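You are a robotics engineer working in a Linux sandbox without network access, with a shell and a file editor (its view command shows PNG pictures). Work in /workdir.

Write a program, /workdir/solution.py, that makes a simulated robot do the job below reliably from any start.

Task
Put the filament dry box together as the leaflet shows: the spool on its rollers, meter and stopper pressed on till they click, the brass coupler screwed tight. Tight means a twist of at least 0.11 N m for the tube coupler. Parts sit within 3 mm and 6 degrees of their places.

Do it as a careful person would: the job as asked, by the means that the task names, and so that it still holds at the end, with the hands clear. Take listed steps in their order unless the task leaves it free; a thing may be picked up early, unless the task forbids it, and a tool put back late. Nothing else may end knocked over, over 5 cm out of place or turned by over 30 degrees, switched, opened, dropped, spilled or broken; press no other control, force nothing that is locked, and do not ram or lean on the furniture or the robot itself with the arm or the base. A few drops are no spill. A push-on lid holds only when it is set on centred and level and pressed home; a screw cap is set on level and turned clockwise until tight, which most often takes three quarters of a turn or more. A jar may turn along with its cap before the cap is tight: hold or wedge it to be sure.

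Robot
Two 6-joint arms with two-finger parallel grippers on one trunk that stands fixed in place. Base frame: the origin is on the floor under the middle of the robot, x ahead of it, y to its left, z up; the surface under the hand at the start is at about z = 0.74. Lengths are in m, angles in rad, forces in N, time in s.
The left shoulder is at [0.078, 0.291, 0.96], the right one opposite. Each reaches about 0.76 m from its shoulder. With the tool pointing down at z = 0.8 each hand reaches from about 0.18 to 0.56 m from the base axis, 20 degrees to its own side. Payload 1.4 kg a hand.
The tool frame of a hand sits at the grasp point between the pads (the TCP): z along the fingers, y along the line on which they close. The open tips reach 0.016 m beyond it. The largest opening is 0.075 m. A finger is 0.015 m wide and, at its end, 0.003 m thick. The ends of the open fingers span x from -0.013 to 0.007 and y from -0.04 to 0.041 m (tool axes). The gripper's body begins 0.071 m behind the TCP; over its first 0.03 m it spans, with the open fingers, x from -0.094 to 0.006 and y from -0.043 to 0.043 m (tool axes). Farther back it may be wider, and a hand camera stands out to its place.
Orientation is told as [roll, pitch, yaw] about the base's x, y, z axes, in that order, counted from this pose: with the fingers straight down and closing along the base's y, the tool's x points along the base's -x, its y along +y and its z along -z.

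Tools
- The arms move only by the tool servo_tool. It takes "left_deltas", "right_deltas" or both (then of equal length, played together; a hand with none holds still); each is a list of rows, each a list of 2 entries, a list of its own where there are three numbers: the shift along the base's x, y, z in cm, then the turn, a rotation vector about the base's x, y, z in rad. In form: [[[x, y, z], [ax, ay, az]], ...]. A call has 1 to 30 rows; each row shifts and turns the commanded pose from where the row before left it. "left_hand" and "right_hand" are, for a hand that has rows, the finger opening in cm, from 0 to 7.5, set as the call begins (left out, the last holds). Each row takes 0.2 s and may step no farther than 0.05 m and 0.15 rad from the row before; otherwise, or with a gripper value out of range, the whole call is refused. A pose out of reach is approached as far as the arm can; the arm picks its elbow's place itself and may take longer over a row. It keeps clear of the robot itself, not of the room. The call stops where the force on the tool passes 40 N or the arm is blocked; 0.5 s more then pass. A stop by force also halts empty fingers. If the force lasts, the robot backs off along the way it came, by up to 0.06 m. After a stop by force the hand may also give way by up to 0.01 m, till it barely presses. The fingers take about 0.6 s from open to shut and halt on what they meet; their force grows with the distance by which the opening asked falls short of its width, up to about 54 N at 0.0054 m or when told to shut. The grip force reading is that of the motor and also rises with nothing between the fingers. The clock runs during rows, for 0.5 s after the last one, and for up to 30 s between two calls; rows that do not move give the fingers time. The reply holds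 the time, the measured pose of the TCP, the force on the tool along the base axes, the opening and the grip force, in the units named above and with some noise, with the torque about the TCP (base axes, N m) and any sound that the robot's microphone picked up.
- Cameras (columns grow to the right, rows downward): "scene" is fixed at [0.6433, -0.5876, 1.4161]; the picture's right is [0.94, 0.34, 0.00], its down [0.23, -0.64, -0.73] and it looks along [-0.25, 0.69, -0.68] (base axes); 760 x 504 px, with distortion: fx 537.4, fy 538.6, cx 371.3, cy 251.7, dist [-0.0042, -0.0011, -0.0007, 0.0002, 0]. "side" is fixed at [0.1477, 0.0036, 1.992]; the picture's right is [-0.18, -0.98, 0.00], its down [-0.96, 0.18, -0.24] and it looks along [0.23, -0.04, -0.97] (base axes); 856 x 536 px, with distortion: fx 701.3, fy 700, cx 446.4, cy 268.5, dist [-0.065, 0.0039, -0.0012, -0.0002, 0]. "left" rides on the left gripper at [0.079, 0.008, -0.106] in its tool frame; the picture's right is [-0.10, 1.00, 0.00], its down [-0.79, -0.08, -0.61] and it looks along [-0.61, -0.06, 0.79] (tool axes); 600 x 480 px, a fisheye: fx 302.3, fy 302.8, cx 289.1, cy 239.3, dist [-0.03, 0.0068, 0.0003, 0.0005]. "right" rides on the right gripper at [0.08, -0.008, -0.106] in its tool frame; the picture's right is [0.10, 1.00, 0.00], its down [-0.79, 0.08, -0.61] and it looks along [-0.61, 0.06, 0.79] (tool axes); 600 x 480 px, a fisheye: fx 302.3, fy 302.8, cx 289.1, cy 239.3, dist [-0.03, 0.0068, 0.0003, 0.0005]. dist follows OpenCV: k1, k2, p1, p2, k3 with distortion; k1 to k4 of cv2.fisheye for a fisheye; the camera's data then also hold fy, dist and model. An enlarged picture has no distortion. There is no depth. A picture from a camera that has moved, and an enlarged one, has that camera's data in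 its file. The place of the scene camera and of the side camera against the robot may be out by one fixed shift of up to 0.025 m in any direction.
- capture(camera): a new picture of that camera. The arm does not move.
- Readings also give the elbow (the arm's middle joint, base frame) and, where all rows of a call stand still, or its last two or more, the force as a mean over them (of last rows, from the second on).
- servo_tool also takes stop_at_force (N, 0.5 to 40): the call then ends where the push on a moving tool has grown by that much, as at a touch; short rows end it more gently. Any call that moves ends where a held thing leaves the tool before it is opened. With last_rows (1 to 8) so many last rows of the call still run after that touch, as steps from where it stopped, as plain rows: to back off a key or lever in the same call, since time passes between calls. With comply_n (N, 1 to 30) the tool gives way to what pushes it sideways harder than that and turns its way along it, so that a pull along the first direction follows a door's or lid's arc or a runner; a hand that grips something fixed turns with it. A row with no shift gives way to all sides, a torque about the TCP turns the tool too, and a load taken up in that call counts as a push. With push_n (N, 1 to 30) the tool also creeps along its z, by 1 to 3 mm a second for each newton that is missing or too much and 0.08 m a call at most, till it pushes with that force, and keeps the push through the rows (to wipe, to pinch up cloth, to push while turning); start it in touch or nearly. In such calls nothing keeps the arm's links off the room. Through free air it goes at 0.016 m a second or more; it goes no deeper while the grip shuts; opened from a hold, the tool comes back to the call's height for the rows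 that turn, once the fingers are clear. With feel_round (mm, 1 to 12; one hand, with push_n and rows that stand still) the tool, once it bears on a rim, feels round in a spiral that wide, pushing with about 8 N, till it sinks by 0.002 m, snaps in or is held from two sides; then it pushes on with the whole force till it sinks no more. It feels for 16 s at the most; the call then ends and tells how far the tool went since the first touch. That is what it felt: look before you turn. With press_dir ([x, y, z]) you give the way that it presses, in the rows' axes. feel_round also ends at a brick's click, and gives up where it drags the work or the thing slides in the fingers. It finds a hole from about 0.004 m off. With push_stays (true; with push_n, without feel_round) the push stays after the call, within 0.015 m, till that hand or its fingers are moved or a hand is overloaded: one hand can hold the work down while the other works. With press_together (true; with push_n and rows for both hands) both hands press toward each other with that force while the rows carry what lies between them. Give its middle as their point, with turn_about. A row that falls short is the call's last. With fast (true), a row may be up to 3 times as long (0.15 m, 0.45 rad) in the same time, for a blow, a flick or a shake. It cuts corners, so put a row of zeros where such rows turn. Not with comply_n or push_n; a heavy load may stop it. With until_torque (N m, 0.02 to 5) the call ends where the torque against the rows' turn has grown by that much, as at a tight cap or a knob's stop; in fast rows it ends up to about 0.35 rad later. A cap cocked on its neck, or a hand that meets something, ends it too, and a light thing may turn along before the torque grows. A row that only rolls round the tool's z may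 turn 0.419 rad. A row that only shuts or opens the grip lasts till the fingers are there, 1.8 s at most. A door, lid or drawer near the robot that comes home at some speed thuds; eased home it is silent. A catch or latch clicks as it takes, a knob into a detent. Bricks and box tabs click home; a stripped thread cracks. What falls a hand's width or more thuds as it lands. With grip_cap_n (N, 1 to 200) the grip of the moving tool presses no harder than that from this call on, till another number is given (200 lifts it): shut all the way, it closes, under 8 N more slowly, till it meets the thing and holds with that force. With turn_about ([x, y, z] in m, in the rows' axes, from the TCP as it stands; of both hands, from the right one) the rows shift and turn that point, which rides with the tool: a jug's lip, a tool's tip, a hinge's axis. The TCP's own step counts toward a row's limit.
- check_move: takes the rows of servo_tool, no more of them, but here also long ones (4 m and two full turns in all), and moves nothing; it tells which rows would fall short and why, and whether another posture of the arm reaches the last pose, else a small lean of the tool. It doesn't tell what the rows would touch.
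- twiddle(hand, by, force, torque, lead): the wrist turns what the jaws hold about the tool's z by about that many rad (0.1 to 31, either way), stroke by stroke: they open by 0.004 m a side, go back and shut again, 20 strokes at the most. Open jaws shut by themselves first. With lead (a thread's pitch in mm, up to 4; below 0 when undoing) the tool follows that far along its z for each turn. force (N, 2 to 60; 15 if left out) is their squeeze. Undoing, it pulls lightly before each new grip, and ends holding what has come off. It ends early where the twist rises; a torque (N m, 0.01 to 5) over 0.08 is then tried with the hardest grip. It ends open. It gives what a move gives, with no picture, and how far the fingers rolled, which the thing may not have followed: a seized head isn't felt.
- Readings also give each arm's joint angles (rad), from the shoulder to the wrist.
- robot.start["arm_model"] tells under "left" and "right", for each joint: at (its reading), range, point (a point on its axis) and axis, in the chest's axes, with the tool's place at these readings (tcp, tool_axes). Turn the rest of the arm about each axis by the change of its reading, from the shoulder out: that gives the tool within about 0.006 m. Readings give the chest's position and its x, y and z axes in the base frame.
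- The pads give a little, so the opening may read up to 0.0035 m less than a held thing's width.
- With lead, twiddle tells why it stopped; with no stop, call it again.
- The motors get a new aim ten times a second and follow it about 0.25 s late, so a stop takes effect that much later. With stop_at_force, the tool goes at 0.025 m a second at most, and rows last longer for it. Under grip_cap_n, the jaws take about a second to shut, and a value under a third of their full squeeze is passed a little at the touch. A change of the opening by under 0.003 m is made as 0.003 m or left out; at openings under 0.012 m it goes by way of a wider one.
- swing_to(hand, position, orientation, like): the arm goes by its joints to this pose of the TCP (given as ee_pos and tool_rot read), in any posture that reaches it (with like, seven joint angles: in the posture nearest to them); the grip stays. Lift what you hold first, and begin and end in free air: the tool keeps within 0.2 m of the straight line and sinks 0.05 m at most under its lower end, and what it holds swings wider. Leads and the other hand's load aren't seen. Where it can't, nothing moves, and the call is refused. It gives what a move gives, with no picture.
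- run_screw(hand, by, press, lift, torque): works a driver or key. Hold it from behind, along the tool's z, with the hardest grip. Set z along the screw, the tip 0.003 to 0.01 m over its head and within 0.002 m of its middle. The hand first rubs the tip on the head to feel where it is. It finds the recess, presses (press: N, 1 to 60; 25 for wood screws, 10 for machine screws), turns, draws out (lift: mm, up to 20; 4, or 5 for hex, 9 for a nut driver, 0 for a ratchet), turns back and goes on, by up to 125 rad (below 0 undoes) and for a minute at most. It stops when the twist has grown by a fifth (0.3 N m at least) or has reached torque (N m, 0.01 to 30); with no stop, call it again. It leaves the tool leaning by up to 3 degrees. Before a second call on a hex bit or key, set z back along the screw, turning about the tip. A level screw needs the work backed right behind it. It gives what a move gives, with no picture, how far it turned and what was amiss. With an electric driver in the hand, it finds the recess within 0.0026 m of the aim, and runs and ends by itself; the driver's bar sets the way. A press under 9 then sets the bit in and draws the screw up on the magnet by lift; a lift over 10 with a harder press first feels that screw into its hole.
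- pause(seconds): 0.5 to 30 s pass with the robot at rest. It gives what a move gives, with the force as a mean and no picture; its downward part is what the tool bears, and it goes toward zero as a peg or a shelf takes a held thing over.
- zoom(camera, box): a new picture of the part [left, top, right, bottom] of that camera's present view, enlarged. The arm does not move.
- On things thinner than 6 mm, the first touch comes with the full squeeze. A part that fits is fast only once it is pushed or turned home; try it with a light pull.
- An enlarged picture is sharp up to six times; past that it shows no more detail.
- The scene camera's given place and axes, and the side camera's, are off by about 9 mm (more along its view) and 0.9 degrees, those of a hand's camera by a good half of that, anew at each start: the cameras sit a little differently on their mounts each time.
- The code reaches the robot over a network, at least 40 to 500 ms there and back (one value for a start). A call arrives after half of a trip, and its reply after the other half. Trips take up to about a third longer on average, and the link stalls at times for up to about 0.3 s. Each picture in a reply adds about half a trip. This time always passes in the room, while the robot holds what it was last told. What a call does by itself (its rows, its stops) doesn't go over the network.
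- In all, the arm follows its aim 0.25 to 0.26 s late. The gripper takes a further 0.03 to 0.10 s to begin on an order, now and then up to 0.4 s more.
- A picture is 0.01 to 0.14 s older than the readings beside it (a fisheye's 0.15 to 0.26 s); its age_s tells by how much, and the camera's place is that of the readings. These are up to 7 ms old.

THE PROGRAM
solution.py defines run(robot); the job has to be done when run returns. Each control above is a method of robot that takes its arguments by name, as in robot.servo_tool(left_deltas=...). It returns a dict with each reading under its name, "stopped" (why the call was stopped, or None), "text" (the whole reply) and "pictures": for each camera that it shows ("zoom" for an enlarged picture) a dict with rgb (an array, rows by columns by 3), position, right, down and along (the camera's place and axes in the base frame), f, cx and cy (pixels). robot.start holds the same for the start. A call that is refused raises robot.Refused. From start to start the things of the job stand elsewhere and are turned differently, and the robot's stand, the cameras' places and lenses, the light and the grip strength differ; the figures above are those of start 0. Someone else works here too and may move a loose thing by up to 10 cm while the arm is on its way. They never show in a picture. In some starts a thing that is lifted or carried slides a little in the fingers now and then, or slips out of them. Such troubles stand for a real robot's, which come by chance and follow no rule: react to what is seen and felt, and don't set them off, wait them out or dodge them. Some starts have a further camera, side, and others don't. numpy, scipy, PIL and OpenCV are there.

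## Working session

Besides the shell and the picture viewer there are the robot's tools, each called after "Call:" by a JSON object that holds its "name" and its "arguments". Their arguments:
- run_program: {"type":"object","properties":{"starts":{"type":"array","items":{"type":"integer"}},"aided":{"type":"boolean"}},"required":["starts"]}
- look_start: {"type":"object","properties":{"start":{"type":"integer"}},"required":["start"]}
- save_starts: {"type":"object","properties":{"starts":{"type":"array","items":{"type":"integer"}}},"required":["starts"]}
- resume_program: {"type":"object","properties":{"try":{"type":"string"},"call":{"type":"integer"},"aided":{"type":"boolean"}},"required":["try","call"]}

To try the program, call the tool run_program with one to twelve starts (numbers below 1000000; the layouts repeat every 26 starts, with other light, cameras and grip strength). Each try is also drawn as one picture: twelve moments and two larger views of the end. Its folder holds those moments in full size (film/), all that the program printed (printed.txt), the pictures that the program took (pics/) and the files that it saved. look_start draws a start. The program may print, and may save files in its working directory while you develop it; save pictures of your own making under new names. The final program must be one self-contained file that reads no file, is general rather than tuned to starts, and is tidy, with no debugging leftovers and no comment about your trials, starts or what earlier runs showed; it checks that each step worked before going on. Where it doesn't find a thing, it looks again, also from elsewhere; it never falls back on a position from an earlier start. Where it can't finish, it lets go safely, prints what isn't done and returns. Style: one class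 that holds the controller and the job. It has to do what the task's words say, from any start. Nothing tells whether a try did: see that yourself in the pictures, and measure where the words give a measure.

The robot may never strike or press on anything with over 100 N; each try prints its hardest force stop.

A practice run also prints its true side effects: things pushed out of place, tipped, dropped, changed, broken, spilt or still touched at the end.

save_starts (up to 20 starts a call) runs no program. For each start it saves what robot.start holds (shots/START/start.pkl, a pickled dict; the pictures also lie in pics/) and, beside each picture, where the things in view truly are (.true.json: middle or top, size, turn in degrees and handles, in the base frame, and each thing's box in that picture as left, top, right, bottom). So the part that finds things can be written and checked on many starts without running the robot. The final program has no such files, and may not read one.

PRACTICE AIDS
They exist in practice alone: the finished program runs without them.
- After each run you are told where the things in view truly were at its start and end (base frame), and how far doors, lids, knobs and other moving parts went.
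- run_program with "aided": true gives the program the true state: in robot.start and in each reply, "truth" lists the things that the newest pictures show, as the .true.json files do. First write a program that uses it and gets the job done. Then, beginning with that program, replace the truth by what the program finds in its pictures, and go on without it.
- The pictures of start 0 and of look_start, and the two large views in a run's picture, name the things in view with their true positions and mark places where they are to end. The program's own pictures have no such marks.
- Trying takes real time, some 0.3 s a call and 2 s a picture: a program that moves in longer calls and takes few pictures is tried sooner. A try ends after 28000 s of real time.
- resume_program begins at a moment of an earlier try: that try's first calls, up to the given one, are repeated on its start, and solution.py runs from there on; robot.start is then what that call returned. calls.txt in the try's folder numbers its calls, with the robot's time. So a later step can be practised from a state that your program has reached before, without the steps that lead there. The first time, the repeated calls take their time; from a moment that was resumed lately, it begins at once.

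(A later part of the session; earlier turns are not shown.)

```bash
cd /workdir; cat src/a_geometry.py src/b_fit.py
```

```text
"""Assemble the filament dry box as its leaflet shows, with two arms and their hand cameras."""
import functools
import itertools
from types import SimpleNamespace as Record

import cv2
import numpy as np
from scipy.spatial import ConvexHull
from scipy.spatial.transform import Rotation

MM = 1e-3
DEG = np.pi / 180
X, Y, Z = np.eye(3)
TABLE, BOARD = 0.74, 0.746      # heights of the table and of the board that the kit lies on


# ---------------------------------------------------------------- poses

def turn(vector):
    """Rotation matrix of a rotation vector."""
    return cv2.Rodrigues(np.asarray(vector, float))[0]


def turn_of(matrix):
    """Rotation vector of a rotation matrix or pose, or of a stack of them."""
    return Rotation.from_matrix(matrix[..., :3, :3]).as_rotvec()


def pose(rotation=np.eye(3), position=(0, 0, 0)):
    result = np.eye(4)
    result[:3, :3], result[:3, 3] = rotation, position
    return result


def shift(vector):
    return pose(position=vector)


def spin(vector):
    return pose(turn(vector))


def inverse(frame):
    return pose(frame[:3, :3].T, -frame[:3, :3].T @ frame[:3, 3])


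def carry(frame, points):
    return np.asarray(points) @ frame[:3, :3].T + frame[:3, 3]


def carry_each(frames, points):
    """Points carried by each frame of a stack."""
    return points @ np.swapaxes(frames[..., :3, :3], -1, -2) + frames[..., None, :3, 3]


def spins(axis, angles):
    """A stack of frames turned about one axis."""
    cross = np.zeros((4, 4))
    cross[:3, :3] = np.cross(np.eye(3), axis)
    angles = np.asarray(angles, float)[..., None, None]
    return np.eye(4) + np.sin(angles) * cross + (1 - np.cos(angles)) * (cross @ cross)


def unit(vector):
    return vector / np.maximum(np.linalg.norm(vector, axis=-1, keepdims=True), 1e-12)


def length(vector):
    return np.linalg.norm(vector, axis=-1)


def nudged(frame, step):
    """The frame shifted by step[:3] and turned about its own origin by step[3:], in outer axes."""
    return pose(turn(step[3:]) @ frame[:3, :3], frame[:3, 3] + step[:3])


def between(start, end):
    """The step that takes one frame to another, as nudged() reads it."""
    return np.r_[end[:3, 3] - start[:3, 3], turn_of(end[:3, :3] @ start[:3, :3].T)]


def swing(start, end):
    """The shortest rotation that takes one direction to another."""
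    axis = np.cross(start, end)
    return turn(unit(axis) * np.arctan2(length(axis), start @ end))


def heading(frame, axis=0):
    return np.arctan2(frame[1, axis], frame[0, axis])


def standing(position, yaw=0.0):
    return pose(turn(Z * yaw), position)


def lean(frame):
    """Angle between a frame's z and the vertical."""
    return np.arccos(np.clip(frame[2, 2], -1, 1))


# ---------------------------------------------------------------- cameras

def lens_pose(picture):
    left, _, right = np.linalg.svd(np.c_[picture["right"], picture["down"], picture["along"]])
    return pose(left @ right, picture["position"])


def project(lens, points):
    """Pixels of points given in the camera's axes."""
    x, y, z = np.moveaxis(np.asarray(points, float), -1, 0)
    k = lens.get("dist")
    if lens.get("model") == "fisheye":
        radius = np.maximum(np.hypot(x, y), 1e-12)
        angle = np.arctan2(radius, z)
        scale = angle * np.polyval([*k[::-1], 1], angle ** 2) / radius
    else:
        z = np.maximum(z, 1e-4)
        scale = 1 / z
        if k is not None:
            scale = scale * np.polyval([k[4], k[1], k[0], 1], np.minimum((x * x + y * y) / z ** 2, 2))
    return np.stack([lens["f"] * x * scale + lens["cx"], lens.get("fy", lens["f"]) * y * scale + lens["cy"]], -1)


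def sight_lines(lens, pixels):
    """Unit directions, in the camera's axes, of pixels."""
    pixels = np.asarray(pixels, float)
    flat = (pixels - [lens["cx"], lens["cy"]]) / [lens["f"], lens.get("fy", lens["f"])]
    seen = length(flat)[..., None]
    true, k = seen, lens.get("dist")
    if lens.get("model") == "fisheye":
        for _ in range(5):
            true = seen / np.polyval([*k[::-1], 1], true ** 2)
        return np.concatenate([unit(flat) * np.sin(true), np.cos(true)], -1)
    if k is not None:
        for _ in range(5):
            true = seen / np.polyval([k[4], k[1], k[0], 1], true ** 2)
    return unit(np.concatenate([unit(flat) * true, np.ones_like(true)], -1))


# ---------------------------------------------------------------- colours

# Each paint as ranges of log(red / green), log(blue / green) and log(brightness / the wood's).
PAINTS = {
    "teal": ((-9, -0.30), (-0.32, 0.17), (-9, 9)),
    "red": ((0.62, 9), (-0.35, 0.4), (-9, 9)),
    "blue": ((-9, -0.22), (0.22, 9), (-9, 9)),
    "purple": ((0.12, 9), (0.12, 9), (-9, 9)),
    "brass": ((-0.1, 0.75), (-9, -0.52), (-9, 9)),
    "white": ((-0.08, 0.14), (-0.17, 0.1), (-0.75, 9)),
    "grey": ((-0.1, 0.13), (-0.17, 0.12), (-1.7, 0.15)),
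    "granule": ((-0.05, 0.6), (-0.8, 0.05), (-1.7, 0.15)),
    "black": ((-0.3, 0.35), (-0.45, 0.3), (-9, -1.0)),
    "display": ((-0.14, 0.04), (-0.3, -0.04), (-0.9, 9)),
    "card": ((0.17, 0.55), (-0.7, -0.2), (-1.9, 0.1)),
    "finger": ((-0.2, 0.2), (-0.33, 0.2), (-9, -0.35)),
    "paper": ((-0.08, 0.16), (-0.24, 0.1), (-0.7, 9)),
    "any": ((-9, 9), (-9, 9), (-9, 9)),
}
PAINT_NAMES = list(PAINTS)
PAINT_RANGES = np.array(list(PAINTS.values()), np.float32)
WOOD_CHROMA = np.array([0.17, -0.31])


def wood_tone(rgb):
    """Log colour of the table's wood in a picture: the white balance and brightness reference."""
    tones = np.log(rgb[::4, ::4].reshape(-1, 3) + 4.0)
    red, blue = tones[:, 0] - tones[:, 1], tones[:, 2] - tones[:, 1]
    wood = tones[(red > 0.03) & (red < 0.36) & (blue < -0.14) & (blue > -0.55)]
    if len(wood) < 300:
        return None
    wood = wood[wood[:, 1] >= np.median(wood[:, 1])]
    green = np.median(wood[:, 1])
    red, blue = np.median(wood[:, [0, 2]] - wood[:, [1]], 0) - WOOD_CHROMA
    return np.array([green + red, green, green + blue], np.float32)


def likeness(tones, paint):
    """How well balanced log colours match a paint (an index into PAINTS), from 0 to 1."""
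    features = np.stack([tones[..., 0] - tones[..., 1], tones[..., 2] - tones[..., 1], tones[..., 1]], -1)
    ranges = PAINT_RANGES[paint]
    inside = np.minimum(features - ranges[..., 0], ranges[..., 1] - features) / np.float32([0.06, 0.06, 0.3])
    return np.clip(0.5 + inside, 0, 1).min(-1)


def blurred(view, sigma):
    sigma = 0.7 * 1.5 ** max(0, round(np.log(sigma / 0.7) / np.log(1.5)))
    if sigma not in view.cache:
        view.cache[sigma] = cv2.GaussianBlur(view.rgb.astype(np.float32), (0, 0), sigma)
    return view.cache[sigma]


def paint_mask(view, paint, sigma=0.7):
    return likeness(np.log(blurred(view, sigma) + 4) - view.tone, PAINT_NAMES.index(paint)) > 0.5


# ---------------------------------------------------------------- shapes

def block(x, y, z):
    return np.array(list(itertools.product(x, y, z)), float)


def lathe(profile, centre=(0, 0), sides=36):
    """Corner points of a body of revolution about z, from (radius, height) pairs."""
    angles = np.arange(sides) * 2 * np.pi / sides
    return np.array([[centre[0] + r * np.cos(a), centre[1] + r * np.sin(a), z] for r, z in profile for a in angles])


def slab(half_x, half_y, corner, heights):
    """Corner points of a plate with rounded corners."""
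    angles = np.linspace(0, np.pi / 2, 6)
    return np.array([[sx * (half_x - corner * (1 - np.cos(a))), sy * (half_y - corner * (1 - np.sin(a))), z]
                     for sx in (-1, 1) for sy in (-1, 1) for a in angles for z in heights])


def shape(*solids):
    """A union of convex solids, each given as (paint, corner points in mm), with its edges."""
    corners, ends, sides, planes, paints = [], [], [], [], []
    for paint, points in solids:
        hull = ConvexHull(points * MM)
        _, first, face = np.unique(np.round(hull.equations, 6) + 0.0, axis=0, return_index=True, return_inverse=True)
        face = face.ravel()
        for i, k in itertools.product(range(len(face)), range(3)):
            j = hull.neighbors[i, k]
            if face[i] < face[j]:
                ends.append(np.delete(hull.simplices[i], k) + sum(map(len, corners)))
                sides.append(hull.equations[[i, j], :3])
        corners.append(points * MM)
        planes.append(hull.equations[first])
        paints.append(PAINT_NAMES.index(paint))
    corners, sides = np.concatenate(corners), np.array(sides)
    low, high = corners.min(0), corners.max(0)
    return Record(corners=corners, ends=np.array(ends), sides=sides, planes=planes, paints=paints, low=low, high=high,
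                  sharp=(sides[:, 0] * sides[:, 1]).sum(1) < np.cos(24 * DEG), centre=(low + high) / 2)


def cast(model, origin, directions):
    """Distance, paint and normal of what rays meet first on a shape (inf and -1 for a miss)."""
    count = len(directions)
    nearest, paints, normals = np.full(count, np.inf), np.full(count, -1), np.zeros((count, 3))
    for planes, paint in zip(model.planes, model.paints):
        slope = directions @ planes[:, :3].T
        slope[np.abs(slope) < 1e-9] = 1e-9
        reach = -(planes[:, :3] @ origin + planes[:, 3]) / slope
        entries = np.where(slope < 0, reach, -np.inf)
        face = entries.argmax(1)
        entry = entries[np.arange(count), face]
        hit = (entry > 0) & (entry < np.minimum(np.where(slope > 0, reach, np.inf).min(1), nearest))
        nearest[hit], paints[hit], normals[hit] = entry[hit], paint, planes[face[hit], :3]
    return nearest, paints, normals


def hidden(eye, points, blockers):
    """Which points lie behind, or just in front of, one of the (shape, pose) pairs."""
    covered = np.zeros(len(points), bool)
    rays, depths = unit(points - eye), length(points - eye)
    for model, frame in blockers:
        middle, radius = carry(frame, model.centre) - eye, length(model.high - model.low) / 2
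        near = ~covered & (length(np.cross(rays, middle)) < radius) & (depths > length(middle) - radius)
        if near.any():
            covered[near] = cast(model, carry(inverse(frame), eye), rays[near] @ frame[:3, :3])[0] < depths[near] + MM
    return covered


def in_picture(view, points, border=3):
    local = carry(inverse(view.pose), points)
    pixels = project(view.lens, local)
    height, width = view.rgb.shape[:2]
    inside = (local[:, 2] > 0.02) & (pixels > border).all(1) & (pixels < [width - border, height - border]).all(1)
    if view.lens.get("model") == "fisheye":
        inside &= unit(local)[:, 2] > np.cos(60 * DEG)
    return inside


def visible_edges(model, frame, view, grain, count, others=()):
    """Points along the edges of a shape that a view should show, with the paints on their two sides."""
    eye = carry(inverse(frame), view.pose[:3, 3])
    start, end = model.corners[model.ends[:, 0]], model.corners[model.ends[:, 1]]
    facing = ((eye - start)[:, None] * model.sides).sum(2) > 0
    chosen = np.flatnonzero((facing[:, 0] != facing[:, 1]) | (facing[:, 0] & model.sharp))
    spans = length(np.cross(end - start, unit(start - eye)))[chosen]
    marks = (np.arange(count) + 0.5) / count * spans.sum()
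    slot = np.searchsorted(np.cumsum(spans), marks)
    edge, share = chosen[slot], (1 - (np.cumsum(spans)[slot] - marks) / spans[slot])[:, None]
    points = start[edge] * (1 - share) + end[edge] * share
    along = unit(end - start)[edge]
    across = unit(np.cross(along, points - eye))
    rays = unit(np.concatenate([points - grain * across, points + grain * across, points]) - eye)
    depth, paint, normal = (a.reshape(3, count, *a.shape[1:]) for a in cast(model, eye, rays))
    keep = (depth[2] > length(points - eye) - 0.4 * MM) & in_picture(view, carry(frame, points))
    keep &= (paint[0] != paint[1]) | ((paint[0] >= 0) & ((normal[0] * normal[1]).sum(1) < np.cos(30 * DEG)))
    for side in (-1, 1):
        rest = np.flatnonzero(keep)
        beside = carry(frame, points[rest] + side * (grain + MM) * across[rest])
        keep[rest] = ~hidden(view.pose[:3, 3], beside, [*view.blockers, *others])
    rise = (normal[1] - normal[0]) @ frame[2, :3]
    return Record(points=points[keep], along=along[keep], across=across[keep], paint=paint[:2, keep], rise=rise[keep],
                  edge=edge[keep], share=share[keep])


def match_edges(edges, frame, view, reach):
    """For each edge point, the offset across the edge (pixels) of the best matching edge in the picture."""
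    to_lens = inverse(view.pose) @ frame
    pixels = project(view.lens, carry(to_lens, edges.points))
    along = unit(project(view.lens, carry(to_lens, edges.points + 1e-4 * edges.along)) - pixels)
    sideways = (project(view.lens, carry(to_lens, edges.points + 1e-4 * edges.across)) - pixels) / 1e-4
    normal = unit(sideways - along * (sideways * along).sum(1, keepdims=True))
    scale = np.median((sideways * normal).sum(1))
    step = max(0.8, reach * scale / 10)
    taps = np.arange(-13, 14) * step
    grid = (pixels[:, None, None] + taps[None, :, None, None] * normal[:, None, None]
            + np.array([-1.5, 0, 1.5])[None, None, :, None] * step * along[:, None, None])
    grid = grid.reshape(len(pixels), -1, 2).astype(np.float32)
    strip = cv2.remap(blurred(view, 0.8 * step), grid, None, cv2.INTER_LINEAR, borderMode=cv2.BORDER_REPLICATE)
    strip = strip.reshape(len(pixels), len(taps), 3, 3).mean(2)
    tones = np.log(strip + 4) - view.tone
    slope = strip[:, 2:] - strip[:, :-2]
    steep = length(slope)
    contrast = steep[:, 2:-2] / (length(strip[:, 3:-3]) + 30)
    score = contrast ** 2 / (contrast ** 2 + 0.05 ** 2)
    score *= (steep[:, 2:-2] >= steep[:, 1:-3]) & (steep[:, 2:-2] > steep[:, 3:-1])
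    flanks = (tones[:, 1:-5], tones[:, 5:-1])
    for side in (0, 1):
        own, other = edges.paint[side][:, None], edges.paint[1 - side][:, None]
        score *= np.where(own >= 0, 0.1 + 0.9 * likeness(flanks[side], own), 1 - 0.7 * likeness(flanks[side], other))
    crease = (edges.paint[0] == edges.paint[1])[:, None]
    score *= np.where(crease & (edges.rise[:, None] * np.sign(slope[:, 2:-2, 1]) < -0.25), 0.15, 1)
    best = (score * np.exp(-0.5 * (taps[3:-3] / max(reach * scale * 0.7, 2)) ** 2)).argmax(1)
    rows = np.arange(len(best))
    before, peak, after = (steep[rows, best + k] for k in (1, 2, 3))
    offset = taps[best + 3] + step * np.clip(0.5 * (before - after) / np.minimum(before - 2 * peak + after, -1e-6), -1, 1)
    return Record(pixels=pixels + offset[:, None] * normal, normal=normal, score=score[rows, best], scale=scale,
                  crease=crease[:, 0])


def edge_gaps(edges, matches, frame, view):
    """Distances (m, at the shape) between projected edge points and their matches."""
    pixels = project(view.lens, carry(inverse(view.pose) @ frame, edges.points))
    return ((matches.pixels - pixels) * matches.normal).sum(1) / matches.scale


def fit(model, start, views, spread, reaches=(8, 4, 2, 1, 1), count=500, prior=None, others=()):
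    """Pose of a shape that lays its edges on those in the views.

    spread is the uncertainty of the prior pose (start, unless given) as six standard deviations or as a covariance;
    reaches are the search widths in mm. The result's support is the share of the expected edges that was found.
    """
    prior = start if prior is None else prior
    spread = np.asarray(spread, float)
    stiffness = np.diag(spread ** -2) if spread.ndim == 1 else np.linalg.inv(spread)
    frame, found, normal = start, [], stiffness
    for reach in np.array(reaches) * MM:
        found, independent = [], 60 * min(1.0, MM / reach)
        for view in views:
            pixel = length(carry(frame, model.centre) - view.pose[:3, 3]) / view.lens["f"]
            edges = visible_edges(model, frame, view, max(1.3 * pixel, 0.12 * reach, 0.3 * MM), count, others)
            if len(edges.points) >= 8:
                found.append((edges, match_edges(edges, frame, view, reach), view, max(0.2 * reach, 0.5 * pixel)))
        for _ in range(4):
            normal, pull = stiffness.copy(), stiffness @ between(frame, prior)
            for edges, matches, view, sigma in found:
                gaps = edge_gaps(edges, matches, frame, view)
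                slopes = np.stack([gaps - edge_gaps(edges, matches, nudged(frame, 1e-5 * e), view) for e in np.eye(6)], 1) / 1e-5
                weight = matches.score / (1 + (gaps / (1.5 * sigma)) ** 2) / sigma ** 2 * independent / count
                normal += slopes.T @ (slopes * weight[:, None])
                pull += slopes.T @ (gaps * weight)
            frame = nudged(frame, np.linalg.solve(normal, pull))
    hits = [m.score * (np.abs(edge_gaps(e, m, frame, v)) < max(2 * sigma, 0.5 * MM)) for e, m, v, sigma in found]
    hits = np.concatenate(hits) if hits else np.zeros(0)
    return Record(pose=frame, support=hits.sum() / (len(hits) + 0.04 * count), seen=len(hits) / count,
                  covariance=np.linalg.inv(normal), found=found)
```

```bash
cd /workdir; cat src/c_models.py src/d_arms.py src/e_kinds.py
```

```text
# ---------------------------------------------------------------- the kit and the gripper (mm)

def base_shape():
    solids = [("teal", slab(102, 48, 6, (0, 7)))]
    for s in (-1, 1):
        for x0, x1, c0, c1 in ((-95, -39.4, 2, 1.5), (-32.6, 32.6, 1.5, 1.5), (39.4, 95, 1.5, 2)):
            solids.append(("teal", np.r_[block((x0, x1), (s * 31, s * 40), (1, 25)),
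                                         block((x0 + c0, x1 - c1), (s * 31, s * 38), (28.8,))]))
        solids += [("teal", block((-95, 95), (s * 31, s * 40), (1, 19))),
                   ("teal", block((-95, 95), (s * 38, s * 40), (1, 24.9))),
                   ("teal", block((s * 62, s * 65.5), (-31, 31), (1, 23.7))),
                   ("teal", block((s * 90.5, s * 94), (-31, 31), (1, 23.7)))]
        solids += [("teal", block((e * 62, e * 94), (s * 26.5, s * 31), (1, 23.7))) for e in (-1, 1)]
    return shape(*solids)


def hood_shape():
    solids = [("teal", slab(99, 44, 4, (140.3, 143))),
              ("teal", np.r_[slab(21.8, 6.8, 2, (142, 165)), slab(20.3, 5.3, 1, (166.8,))]),
              ("white", lathe([(4.9, 142), (4.9, 150.2), (3.9, 151.2)], (46, -22), 20)),
              ("brass", lathe([(5, 142), (5, 150), (4, 151)], (76, 16), 20))]
    ring = lathe([(20.8, 142), (20.8, 149.3), (24.3, 142), (24.3, 149.3)], (-62, 0), 24).reshape(4, 24, 3)
    solids += [("teal", np.r_[ring[:, k - 1], ring[:, k]]) for k in range(24)]
    for s in (-1, 1):
        solids += [("teal", block((-98.6, 98.6), (s * 41.2, s * 44), (0, 6))),
                   ("teal", block((s * 96.3, s * 98.7), (-43.9, 43.9), (0, 6)))]
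    return shape(*solids)


def both_ends(*solids):
    return [(paint, points * [1, 1, s]) for paint, points in solids for s in (-1, 1)]


def basket_shape():
    rim = [slab(145 - inset, 115 - inset, 35 - inset, (0,)) for inset in (0, 8)]
    order = np.argsort(np.arctan2(rim[0][:, 1], rim[0][:, 0]))
    outer, inner = rim[0][order], rim[1][order]
    walls = [np.array([outer[k - 1], outer[k], inner[k - 1], inner[k]]) for k in range(len(order))]
    return shape(*[("paper", np.r_[wall * 0.92, wall + Z * 60]) for wall in walls])


LEAFLET_SLANT = 27 * DEG
SHAPES = {
    "leaflet": shape(("paper", carry(spin(Y * LEAFLET_SLANT), block((0, 3), (-210, 210), (1, 297))))),
    "basket": basket_shape(),
    "base": base_shape(),
    "hood": hood_shape(),
    "roller": shape(("white", lathe([(8, -25), (8, 25)], sides=24)),
                    *both_ends(("white", lathe([(8, 24), (10.5, 26.5), (10.5, 29.6)], sides=24)),
                               ("any", lathe([(2.3, 27), (2.3, 36.5)], sides=16)))),
    "spool": shape(("purple", lathe([(53.7, -19.5), (53.7, 19.5)], sides=48)),
                   *both_ends(("card", lathe([(60, 19.5), (60, 22)], sides=48)),
                              ("black", lathe([(16, 0), (16, 22.05)], sides=24)))),
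    "cartridge": shape(("grey", np.r_[slab(11, 25, 2, (-27.8, 27.8)), slab(9.8, 23.8, 1, (-29, 29))]),
                       ("granule", block((-11.05, 11.05), (-22.5, 22.5), (-23.5, 23.5))),
                       ("granule", block((-8.3, 8.3), (-25.05, 25.05), (-23.5, 23.5)))),
    "meter": shape(("black", lathe([(20.5, -8), (20.5, 7), (19.5, 8)])),
                   ("display", block((-15, 15), (-8.6, 8.6), (0, 8.05)))),
    "stopper": shape(("red", lathe([(8.5, -7.7), (8.5, 6.2), (7, 7.7)])),
                     ("black", lathe([(5, -7.75), (5, 0)], sides=24))),
    "coupler": shape(("brass", lathe([(10.8, -9), (10.8, 2.2)])), ("blue", lathe([(5.9, 0), (5.9, 7)], sides=24)),
                     ("blue", lathe([(6.9, 6.8), (6.9, 9)], sides=24))),
}
FINGER_SECTIONS = ((16, -4.1, 5.3, -0.3, 2), (14.5, -5.5, 6.5, -0.35, 2.5), (-13, -30, 6.8, 0.66, 7.5),
                   (-53.7, -66.1, 6.6, 3.25, 24.8))      # z, back x, front x, inner y, outer y
PALM = shape(("finger", block((-96, 9), (-70, 70), (-85, -50))), ("finger", lathe([(30, -200), (30, -80)], (-44, 0), 12)))


@functools.lru_cache
def fingers_shape(opening):
    half = opening / 2 / MM
    solids = []
    for s in (-1, 1):
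        cuts = [block((back, front), (s * (half + inner), s * (half + outer)), (z,))
                for z, back, front, inner, outer in FINGER_SECTIONS]
        solids += [("finger", np.concatenate(cuts[:3])), ("finger", np.concatenate(cuts[2:]))]
    return shape(*solids)



# ---------------------------------------------------------------- kinematics

# Joint axes and their offsets from the joint before: swivel, shoulder, elbow, wrist pitch, wrist side, roll.
LINKS = ((Z, (0, 0, 0)), (Y, (0.02, 0, 0)), (Y, (0, 0, 0.264)), (Y, (-0.06, 0, 0.245)), (-X, (0, 0, 0.074)), (Z, (0, 0, 0)))
TOOL_OFFSET = np.array([0.044, 0, 0.1663])
UPPER_ARM, FOREARM, ELBOW_CRANK = 0.264, np.hypot(0.245, 0.06), np.arctan2(0.06, 0.245)
JOINT_LOW = np.array([-2.2, -1.0, ELBOW_CRANK + 0.25, -1.535, -1.535, -2.059])
JOINT_HIGH = np.array([2.2, 2.05, 2.9, 1.535, 1.535, 2.059])
FRICTION_LAG = np.array([10, 24, 15, 13, 16, 14]) * 1e-3      # how far a joint trails its command
BACKLASH = np.array([3.3, 0, 0, 0, 2.1, 1.5]) * 1e-3
# Expected size of an arm's errors: joint zeros, sag, the foot's pose, the tool's pose.
ERROR_SPREAD = np.repeat([0.03, 0.04, 0.007, 0.012, 0.002, 0.005], [6, 4, 3, 3, 3, 3])


def link_frames(joints):
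    """Frames of the six links and of the tool, relative to the arm's foot; joints may be a stack."""
    frames = [np.eye(4)]
    for k, (axis, offset) in enumerate(LINKS):
        frames.append(frames[-1] @ shift(offset) @ spins(axis, joints[..., k]))
    return frames[1:] + [frames[-1] @ shift(TOOL_OFFSET)]


def solve_joints(tool):
    """Joint angles for tool poses relative to the arm's foot (nan where out of reach)."""
    x, z = tool[..., :3, 0], tool[..., :3, 2]
    wrist = tool[..., :3, 3] - TOOL_OFFSET[0] * x - TOOL_OFFSET[2] * z
    swivel = np.arctan2(wrist[..., 1], wrist[..., 0])
    level = np.swapaxes(spins(Z, swivel)[..., :3, :3], -1, -2)
    x, z, wrist = (np.moveaxis((level @ v[..., None])[..., 0], -1, 0) for v in (x, z, wrist))
    pitch, side = np.arctan2(z[0], z[2]) % (2 * np.pi), np.arcsin(np.clip(z[1], -1, 1))
    out = wrist[0] - LINKS[1][1][0] - LINKS[4][1][2] * np.sin(pitch)
    up = wrist[2] - LINKS[4][1][2] * np.cos(pitch)
    cosine = (out ** 2 + up ** 2 - UPPER_ARM ** 2 - FOREARM ** 2) / (2 * UPPER_ARM * FOREARM)
    bend = np.where(np.abs(cosine) < 1, np.arccos(np.clip(cosine, -1, 1)), np.nan)
    shoulder = np.arctan2(out, up) - np.arctan2(FOREARM * np.sin(bend), UPPER_ARM + FOREARM * np.cos(bend))
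    roll = np.arctan2(x[1] * np.cos(side) - (x[0] * np.sin(pitch) + x[2] * np.cos(pitch)) * np.sin(side),
                      x[0] * np.cos(pitch) - x[2] * np.sin(pitch))
    elbow = bend + ELBOW_CRANK
    return np.stack([swivel, shoulder, elbow, pitch - shoulder - elbow, side, roll], -1)


def joint_errors(errors, joints):
    """How far the links stand from their readings: zero offsets, and sag in proportion to gravity's lever."""
    slopes = np.cumsum(joints[..., 1:4], -1) - [0, ELBOW_CRANK, 0]
    levers = np.cumsum((np.sin(slopes) * [UPPER_ARM, FOREARM, 0.14])[..., ::-1], -1)[..., ::-1]
    sideways = -0.07 * np.sin(joints[..., 4:5]) * np.cos(slopes[..., 2:])
    still = np.zeros_like(sideways)
    return errors[:6] + np.concatenate([still, errors[6:9] * levers, -errors[9] * sideways, still], -1)


def true_frames(arm, joints, errors=None):
    """Where the links and the tool of an arm really are, by its calibration."""
    errors = arm.errors if errors is None else errors
    frames = [nudged(arm.foot, errors[10:16]) @ f for f in link_frames(joints + joint_errors(errors, joints))]
    return frames[:-1] + [frames[-1] @ nudged(np.eye(4), errors[16:])]


def true_tool(arm, joints=None):
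    return true_frames(arm, arm.joints if joints is None else joints)[-1]


def joints_for(arm, tool):
    """The joint angles at which the tool really has the given poses."""
    ideal = solve_joints(inverse(nudged(arm.foot, arm.errors[10:16])) @ tool @ inverse(nudged(np.eye(4), arm.errors[16:])))
    return ideal - joint_errors(arm.errors, ideal - arm.errors[:6])


def joint_room(joints):
    """Distance from the nearest joint limit, negative where a pose is out of reach."""
    return np.nan_to_num(np.minimum(joints - JOINT_LOW, JOINT_HIGH - joints).min(-1), nan=-1)


def tool_slopes(arm, joints, point):
    """Motion of a point that rides with the tool, and the tool's turn, per joint angle."""
    frames = true_frames(arm, joints)
    axes = [frame[:3, :3] @ axis for frame, (axis, _) in zip(frames, LINKS)]
    return np.array([np.r_[np.cross(axis, point - frame[:3, 3]), axis] for frame, axis in zip(frames, axes)]).T


def calibrate(arms, sightings, landmark):
    """Errors of the arms, and the pose of a landmark, that best explain how the hand cameras saw it."""
    size = len(ERROR_SPREAD)
    state = np.concatenate([arm.errors for arm in arms] + [np.zeros(6)])
    level = between(landmark, standing([*landmark[:2, 3], BOARD], heading(landmark)))
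    expected = np.r_[np.zeros(size * len(arms)), level]
    spread = np.concatenate([ERROR_SPREAD] * len(arms) + [[1, 1, 0.003, 0.012, 0.012, 1]])

    def gaps(values):
        place, result = nudged(landmark, values[-6:]), np.zeros((len(sightings), 6))
        for k, arm in enumerate(arms):
            own = [i for i, s in enumerate(sightings) if s.arm is arm]
            if own:
                tools = true_frames(arm, np.array([sightings[i].joints for i in own]), values[k * size:(k + 1) * size])[-1]
                seen = tools @ np.array([sightings[i].from_tool for i in own])
                result[own] = np.c_[seen[:, :3, 3] - place[:3, 3], turn_of(seen @ inverse(place))]
        return result / np.repeat([0.0009, 0.004], 3)

    for _ in range(4):
        now = gaps(state)
        weight = np.repeat(1 / (1 + (now ** 2).sum(1) / (4 * np.median((now ** 2).sum(1)) + 12)), 6)
        slopes = np.stack([(gaps(state + 1e-6 * e) - now).ravel() for e in np.eye(len(state))], 1) / 1e-6
        state = state - np.linalg.solve(slopes.T @ (slopes * weight[:, None]) + np.diag(spread ** -2),
                                        slopes.T @ (now.ravel() * weight) + (state - expected) / spread ** 2)
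    return [state[k * size:(k + 1) * size] for k in range(len(arms))], nudged(landmark, state[-6:]), length(gaps(state))


# ---------------------------------------------------------------- clearance

FAR = 0.03      # clearances beyond this are not told apart


def box(frame, half_sizes):
    return Record(frame=frame, half=np.array(half_sizes, float), round=False)


def drum(frame, radius, half_height):
    return Record(frame=frame, half=np.array([radius, radius, half_height], float), round=True)


def placed(solids, frame):
    return [Record(frame=frame @ solid.frame, half=solid.half, round=solid.round) for solid in solids]


def distance_to(solid, points):
    """Signed distance from points to a box or drum."""
    local = carry(inverse(solid.frame), points)
    if solid.round:
        beyond = np.stack([length(local[..., :2]), np.abs(local[..., 2])], -1) - solid.half[1:]
    else:
        beyond = np.abs(local) - solid.half
    return length(np.maximum(beyond, 0)) + np.minimum(beyond.max(-1), 0)


def clearance(balls, radii, solids):
    """For each set of balls (sets, balls, 3), the least gap to the solids."""
    gaps = np.full(balls.shape[:2], FAR)
    x, y, z = (np.ascontiguousarray(balls[..., k]) for k in range(3))
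    for solid in solids:
        centre, extent = solid.frame[:3, 3], np.abs(solid.frame[:3, :3]) @ solid.half + FAR
        near = np.nonzero((np.abs(z - centre[2]) < extent[2] + radii) & (np.abs(x - centre[0]) < extent[0] + radii)
                          & (np.abs(y - centre[1]) < extent[1] + radii))
        gaps[near] = np.minimum(gaps[near], distance_to(solid, balls[near]) - radii[near[1]])
    return gaps.min(1)


def hand_balls(opening):
    """Balls (x, y, z, radius) in the tool frame that fill the hand; the farther from the tips, the more padded."""
    balls = [(88, 0, -118, 32)] + [(x, 0, -122, 14) for x in (0, 20, 40, 60)] + [(-44, 0, z, 38) for z in (-105, -135, -165)]
    balls += [(x, y, -76, 18) for x in (-84, -57, -31, -4) for y in (-40, -13, 13, 40)]
    for z, back, thickness, count in ((14.5, -5.5, 3, 3), (9, -10, 4, 4), (2, -17, 5, 4), (-6, -24, 7, 4), (-16, -34, 10, 4),
                                      (-28, -53, 15, 4), (-40, -78, 21, 5), (-55, -97, 29, 5)):
        radius = thickness / 2
        balls += [(x, side * (opening / 2 / MM + radius), z, radius + max(0, -z) / 20)
                  for x in np.linspace(back + radius, 6.5 - radius, count) for side in (-1, 1)]
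    return np.array(balls) * MM


def arm_clearance(arm, joints, balls, solids):
    """Least gap between the solids and an arm whose tool carries the given balls, for a stack of joint angles."""
    frames = true_frames(arm, joints)
    forearm = np.array([(-0.06, 0, 0.1), (-0.06, 0, 0.17), (-0.06, 0, 0.245)])
    wrist = np.array([(0, 0, 0.04), (-0.06, 0, 0.074)])
    centres = np.concatenate([carry_each(frames[-1], balls[:, :3]), carry_each(frames[2], forearm),
                              carry_each(frames[3], wrist)], 1)
    return clearance(centres, np.r_[balls[:, 3], [0.05] * 5], solids)


def strides(start, end, size):
    """Evenly spaced joint angles from just after start to end, no joint moving by more than size at a time."""
    count = max(1, int(np.ceil(np.abs(end - start).max() / size)))
    return start + (end - start) * (np.arange(1, count + 1) / count)[:, None]


# ---------------------------------------------------------------- what is known of each kind of thing

def upright_box(x, y, z):
    """A box from three (low, high) pairs in mm."""
    limits = np.array([x, y, z]) * MM
    return box(shift(limits.mean(1)), np.diff(limits)[:, 0] / 2)


def upright_drum(radius, z, centre=(0, 0)):
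    return drum(shift(np.array([*centre, np.mean(z)]) * MM), radius * MM, (z[1] - z[0]) / 2 * MM)


def attitudes(tilts, yaws, axis=Y):
    """Orientations from tilts and yaws in degrees."""
    return [spin(Z * yaw * DEG) @ spin(axis * tilt * DEG) for tilt in tilts for yaw in yaws]


def probes(model, margin):
    """Points inside a shape and points just outside it."""
    points = np.random.default_rng(0).uniform(model.low - margin, model.high + margin, (20000, 3))
    gaps = np.min([(points @ planes[:, :3].T + planes[:, 3]).max(1) for planes in model.planes], 0)
    return points[gaps < 0][:60], points[(gaps > 0.6 * margin) & (gaps < margin)][:60]


def kind(name, paints, voxel, rests, solids):
    """paints: the colours it is searched by, with weights; voxel: the search's grain in mm; rests: how it may lie;
    solids: the room it takes up."""
    inside, outside = probes(SHAPES[name], 2 * voxel * MM)
    return Record(name=name, shape=SHAPES[name], paints=paints, voxel=voxel * MM, rests=np.array(rests), solids=solids,
                  inside=inside, outside=outside)


HALF_TURN, FULL_TURN = range(0, 180, 15), range(0, 360, 15)
KINDS = {k.name: k for k in (
    kind("base", {"teal": 1}, 10, attitudes([0], range(0, 180, 9)),
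         [upright_box((-102, 102), (-48, 48), (0, 7)), upright_box((-95, 95), (31, 40), (0, 29)),
          upright_box((-95, 95), (-40, -31), (0, 29)), upright_box((62, 94), (-31, 31), (0, 24)),
          upright_box((-94, -62), (-31, 31), (0, 24))]),
    kind("hood", {"teal": 1}, 10, attitudes([0], range(0, 360, 9)),
         [upright_box((-99, 99), (-44, 44), (0, 143)), upright_box((-22, 22), (-7, 7), (140, 167)),
          upright_drum(24.3, (140, 149.3), (-62, 0)), upright_drum(5, (140, 151), (46, -22)),
          upright_drum(5, (140, 151), (76, 16))]),
    kind("leaflet", {"paper": 1}, 10, attitudes([0], range(-40, 41, 4)),
         [box(pose(turn(Y * LEAFLET_SLANT), (0.072, 0, 0.13)), (0.006, 0.21, 0.15)), upright_box((0, 193), (-210, 210), (0, 8))]),
    kind("basket", {"paper": 1}, 10, attitudes([0], range(0, 180, 9)),
         [upright_box((-145, 145), (-115, 115), (0, 60)), upright_box((-115, 115), (-80, 80), (0, 100))]),
    kind("spool", {"purple": 1, "card": 0.5}, 10, attitudes([90], HALF_TURN) + attitudes([70, 52, 35], FULL_TURN) + [np.eye(4)],
         [upright_drum(60, (-22, 22))]),
    kind("cartridge", {"grey": 1, "granule": 1}, 5,
         attitudes([0, 90], HALF_TURN) + attitudes([30, 62], FULL_TURN) + attitudes([90], HALF_TURN, X),
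         [upright_box((-11, 11), (-25, 25), (-29, 29))]),
    kind("roller", {"white": 1}, 5, attitudes([90], HALF_TURN) + [np.eye(4)],
         [upright_drum(8, (-36.5, 36.5)), upright_drum(10.5, (24, 29.6)), upright_drum(10.5, (-29.6, -24))]),
    kind("meter", {"black": 1, "display": 1}, 5, attitudes([0], range(0, 180, 20)), [upright_drum(20.5, (-8, 8))]),
    kind("stopper", {"red": 1}, 5, [np.eye(4)] + attitudes([90], range(0, 360, 30)), [upright_drum(8.5, (-7.7, 7.7))]),
    kind("coupler", {"brass": 1, "blue": 1}, 5, [np.eye(4)] + attitudes([100], range(0, 360, 30)),
         [upright_drum(11, (-9, 2.3)), upright_drum(7, (0, 9))]),
)}

FURNITURE = [upright_box((-1000, 2000), (-2000, 2000), (0, 740)),       # the table
             upright_box((-100, 162), (-420, 420), (790, 860)),         # the robot's stand, its mast and the arms' feet
             upright_drum(45, (850, 1600), (-30, 0)), upright_drum(65, (850, 1050), (60, 300)),
             upright_drum(65, (850, 1050), (60, -300))]
UNSEEN = [upright_box((150, 1000), (-1000, 1000), (700, 920)), upright_box((590, 1000), (-1000, 1000), (700, 1020))]
WORK_AREA = np.array([[0.14, -0.85], [0.9, 0.5]])
```

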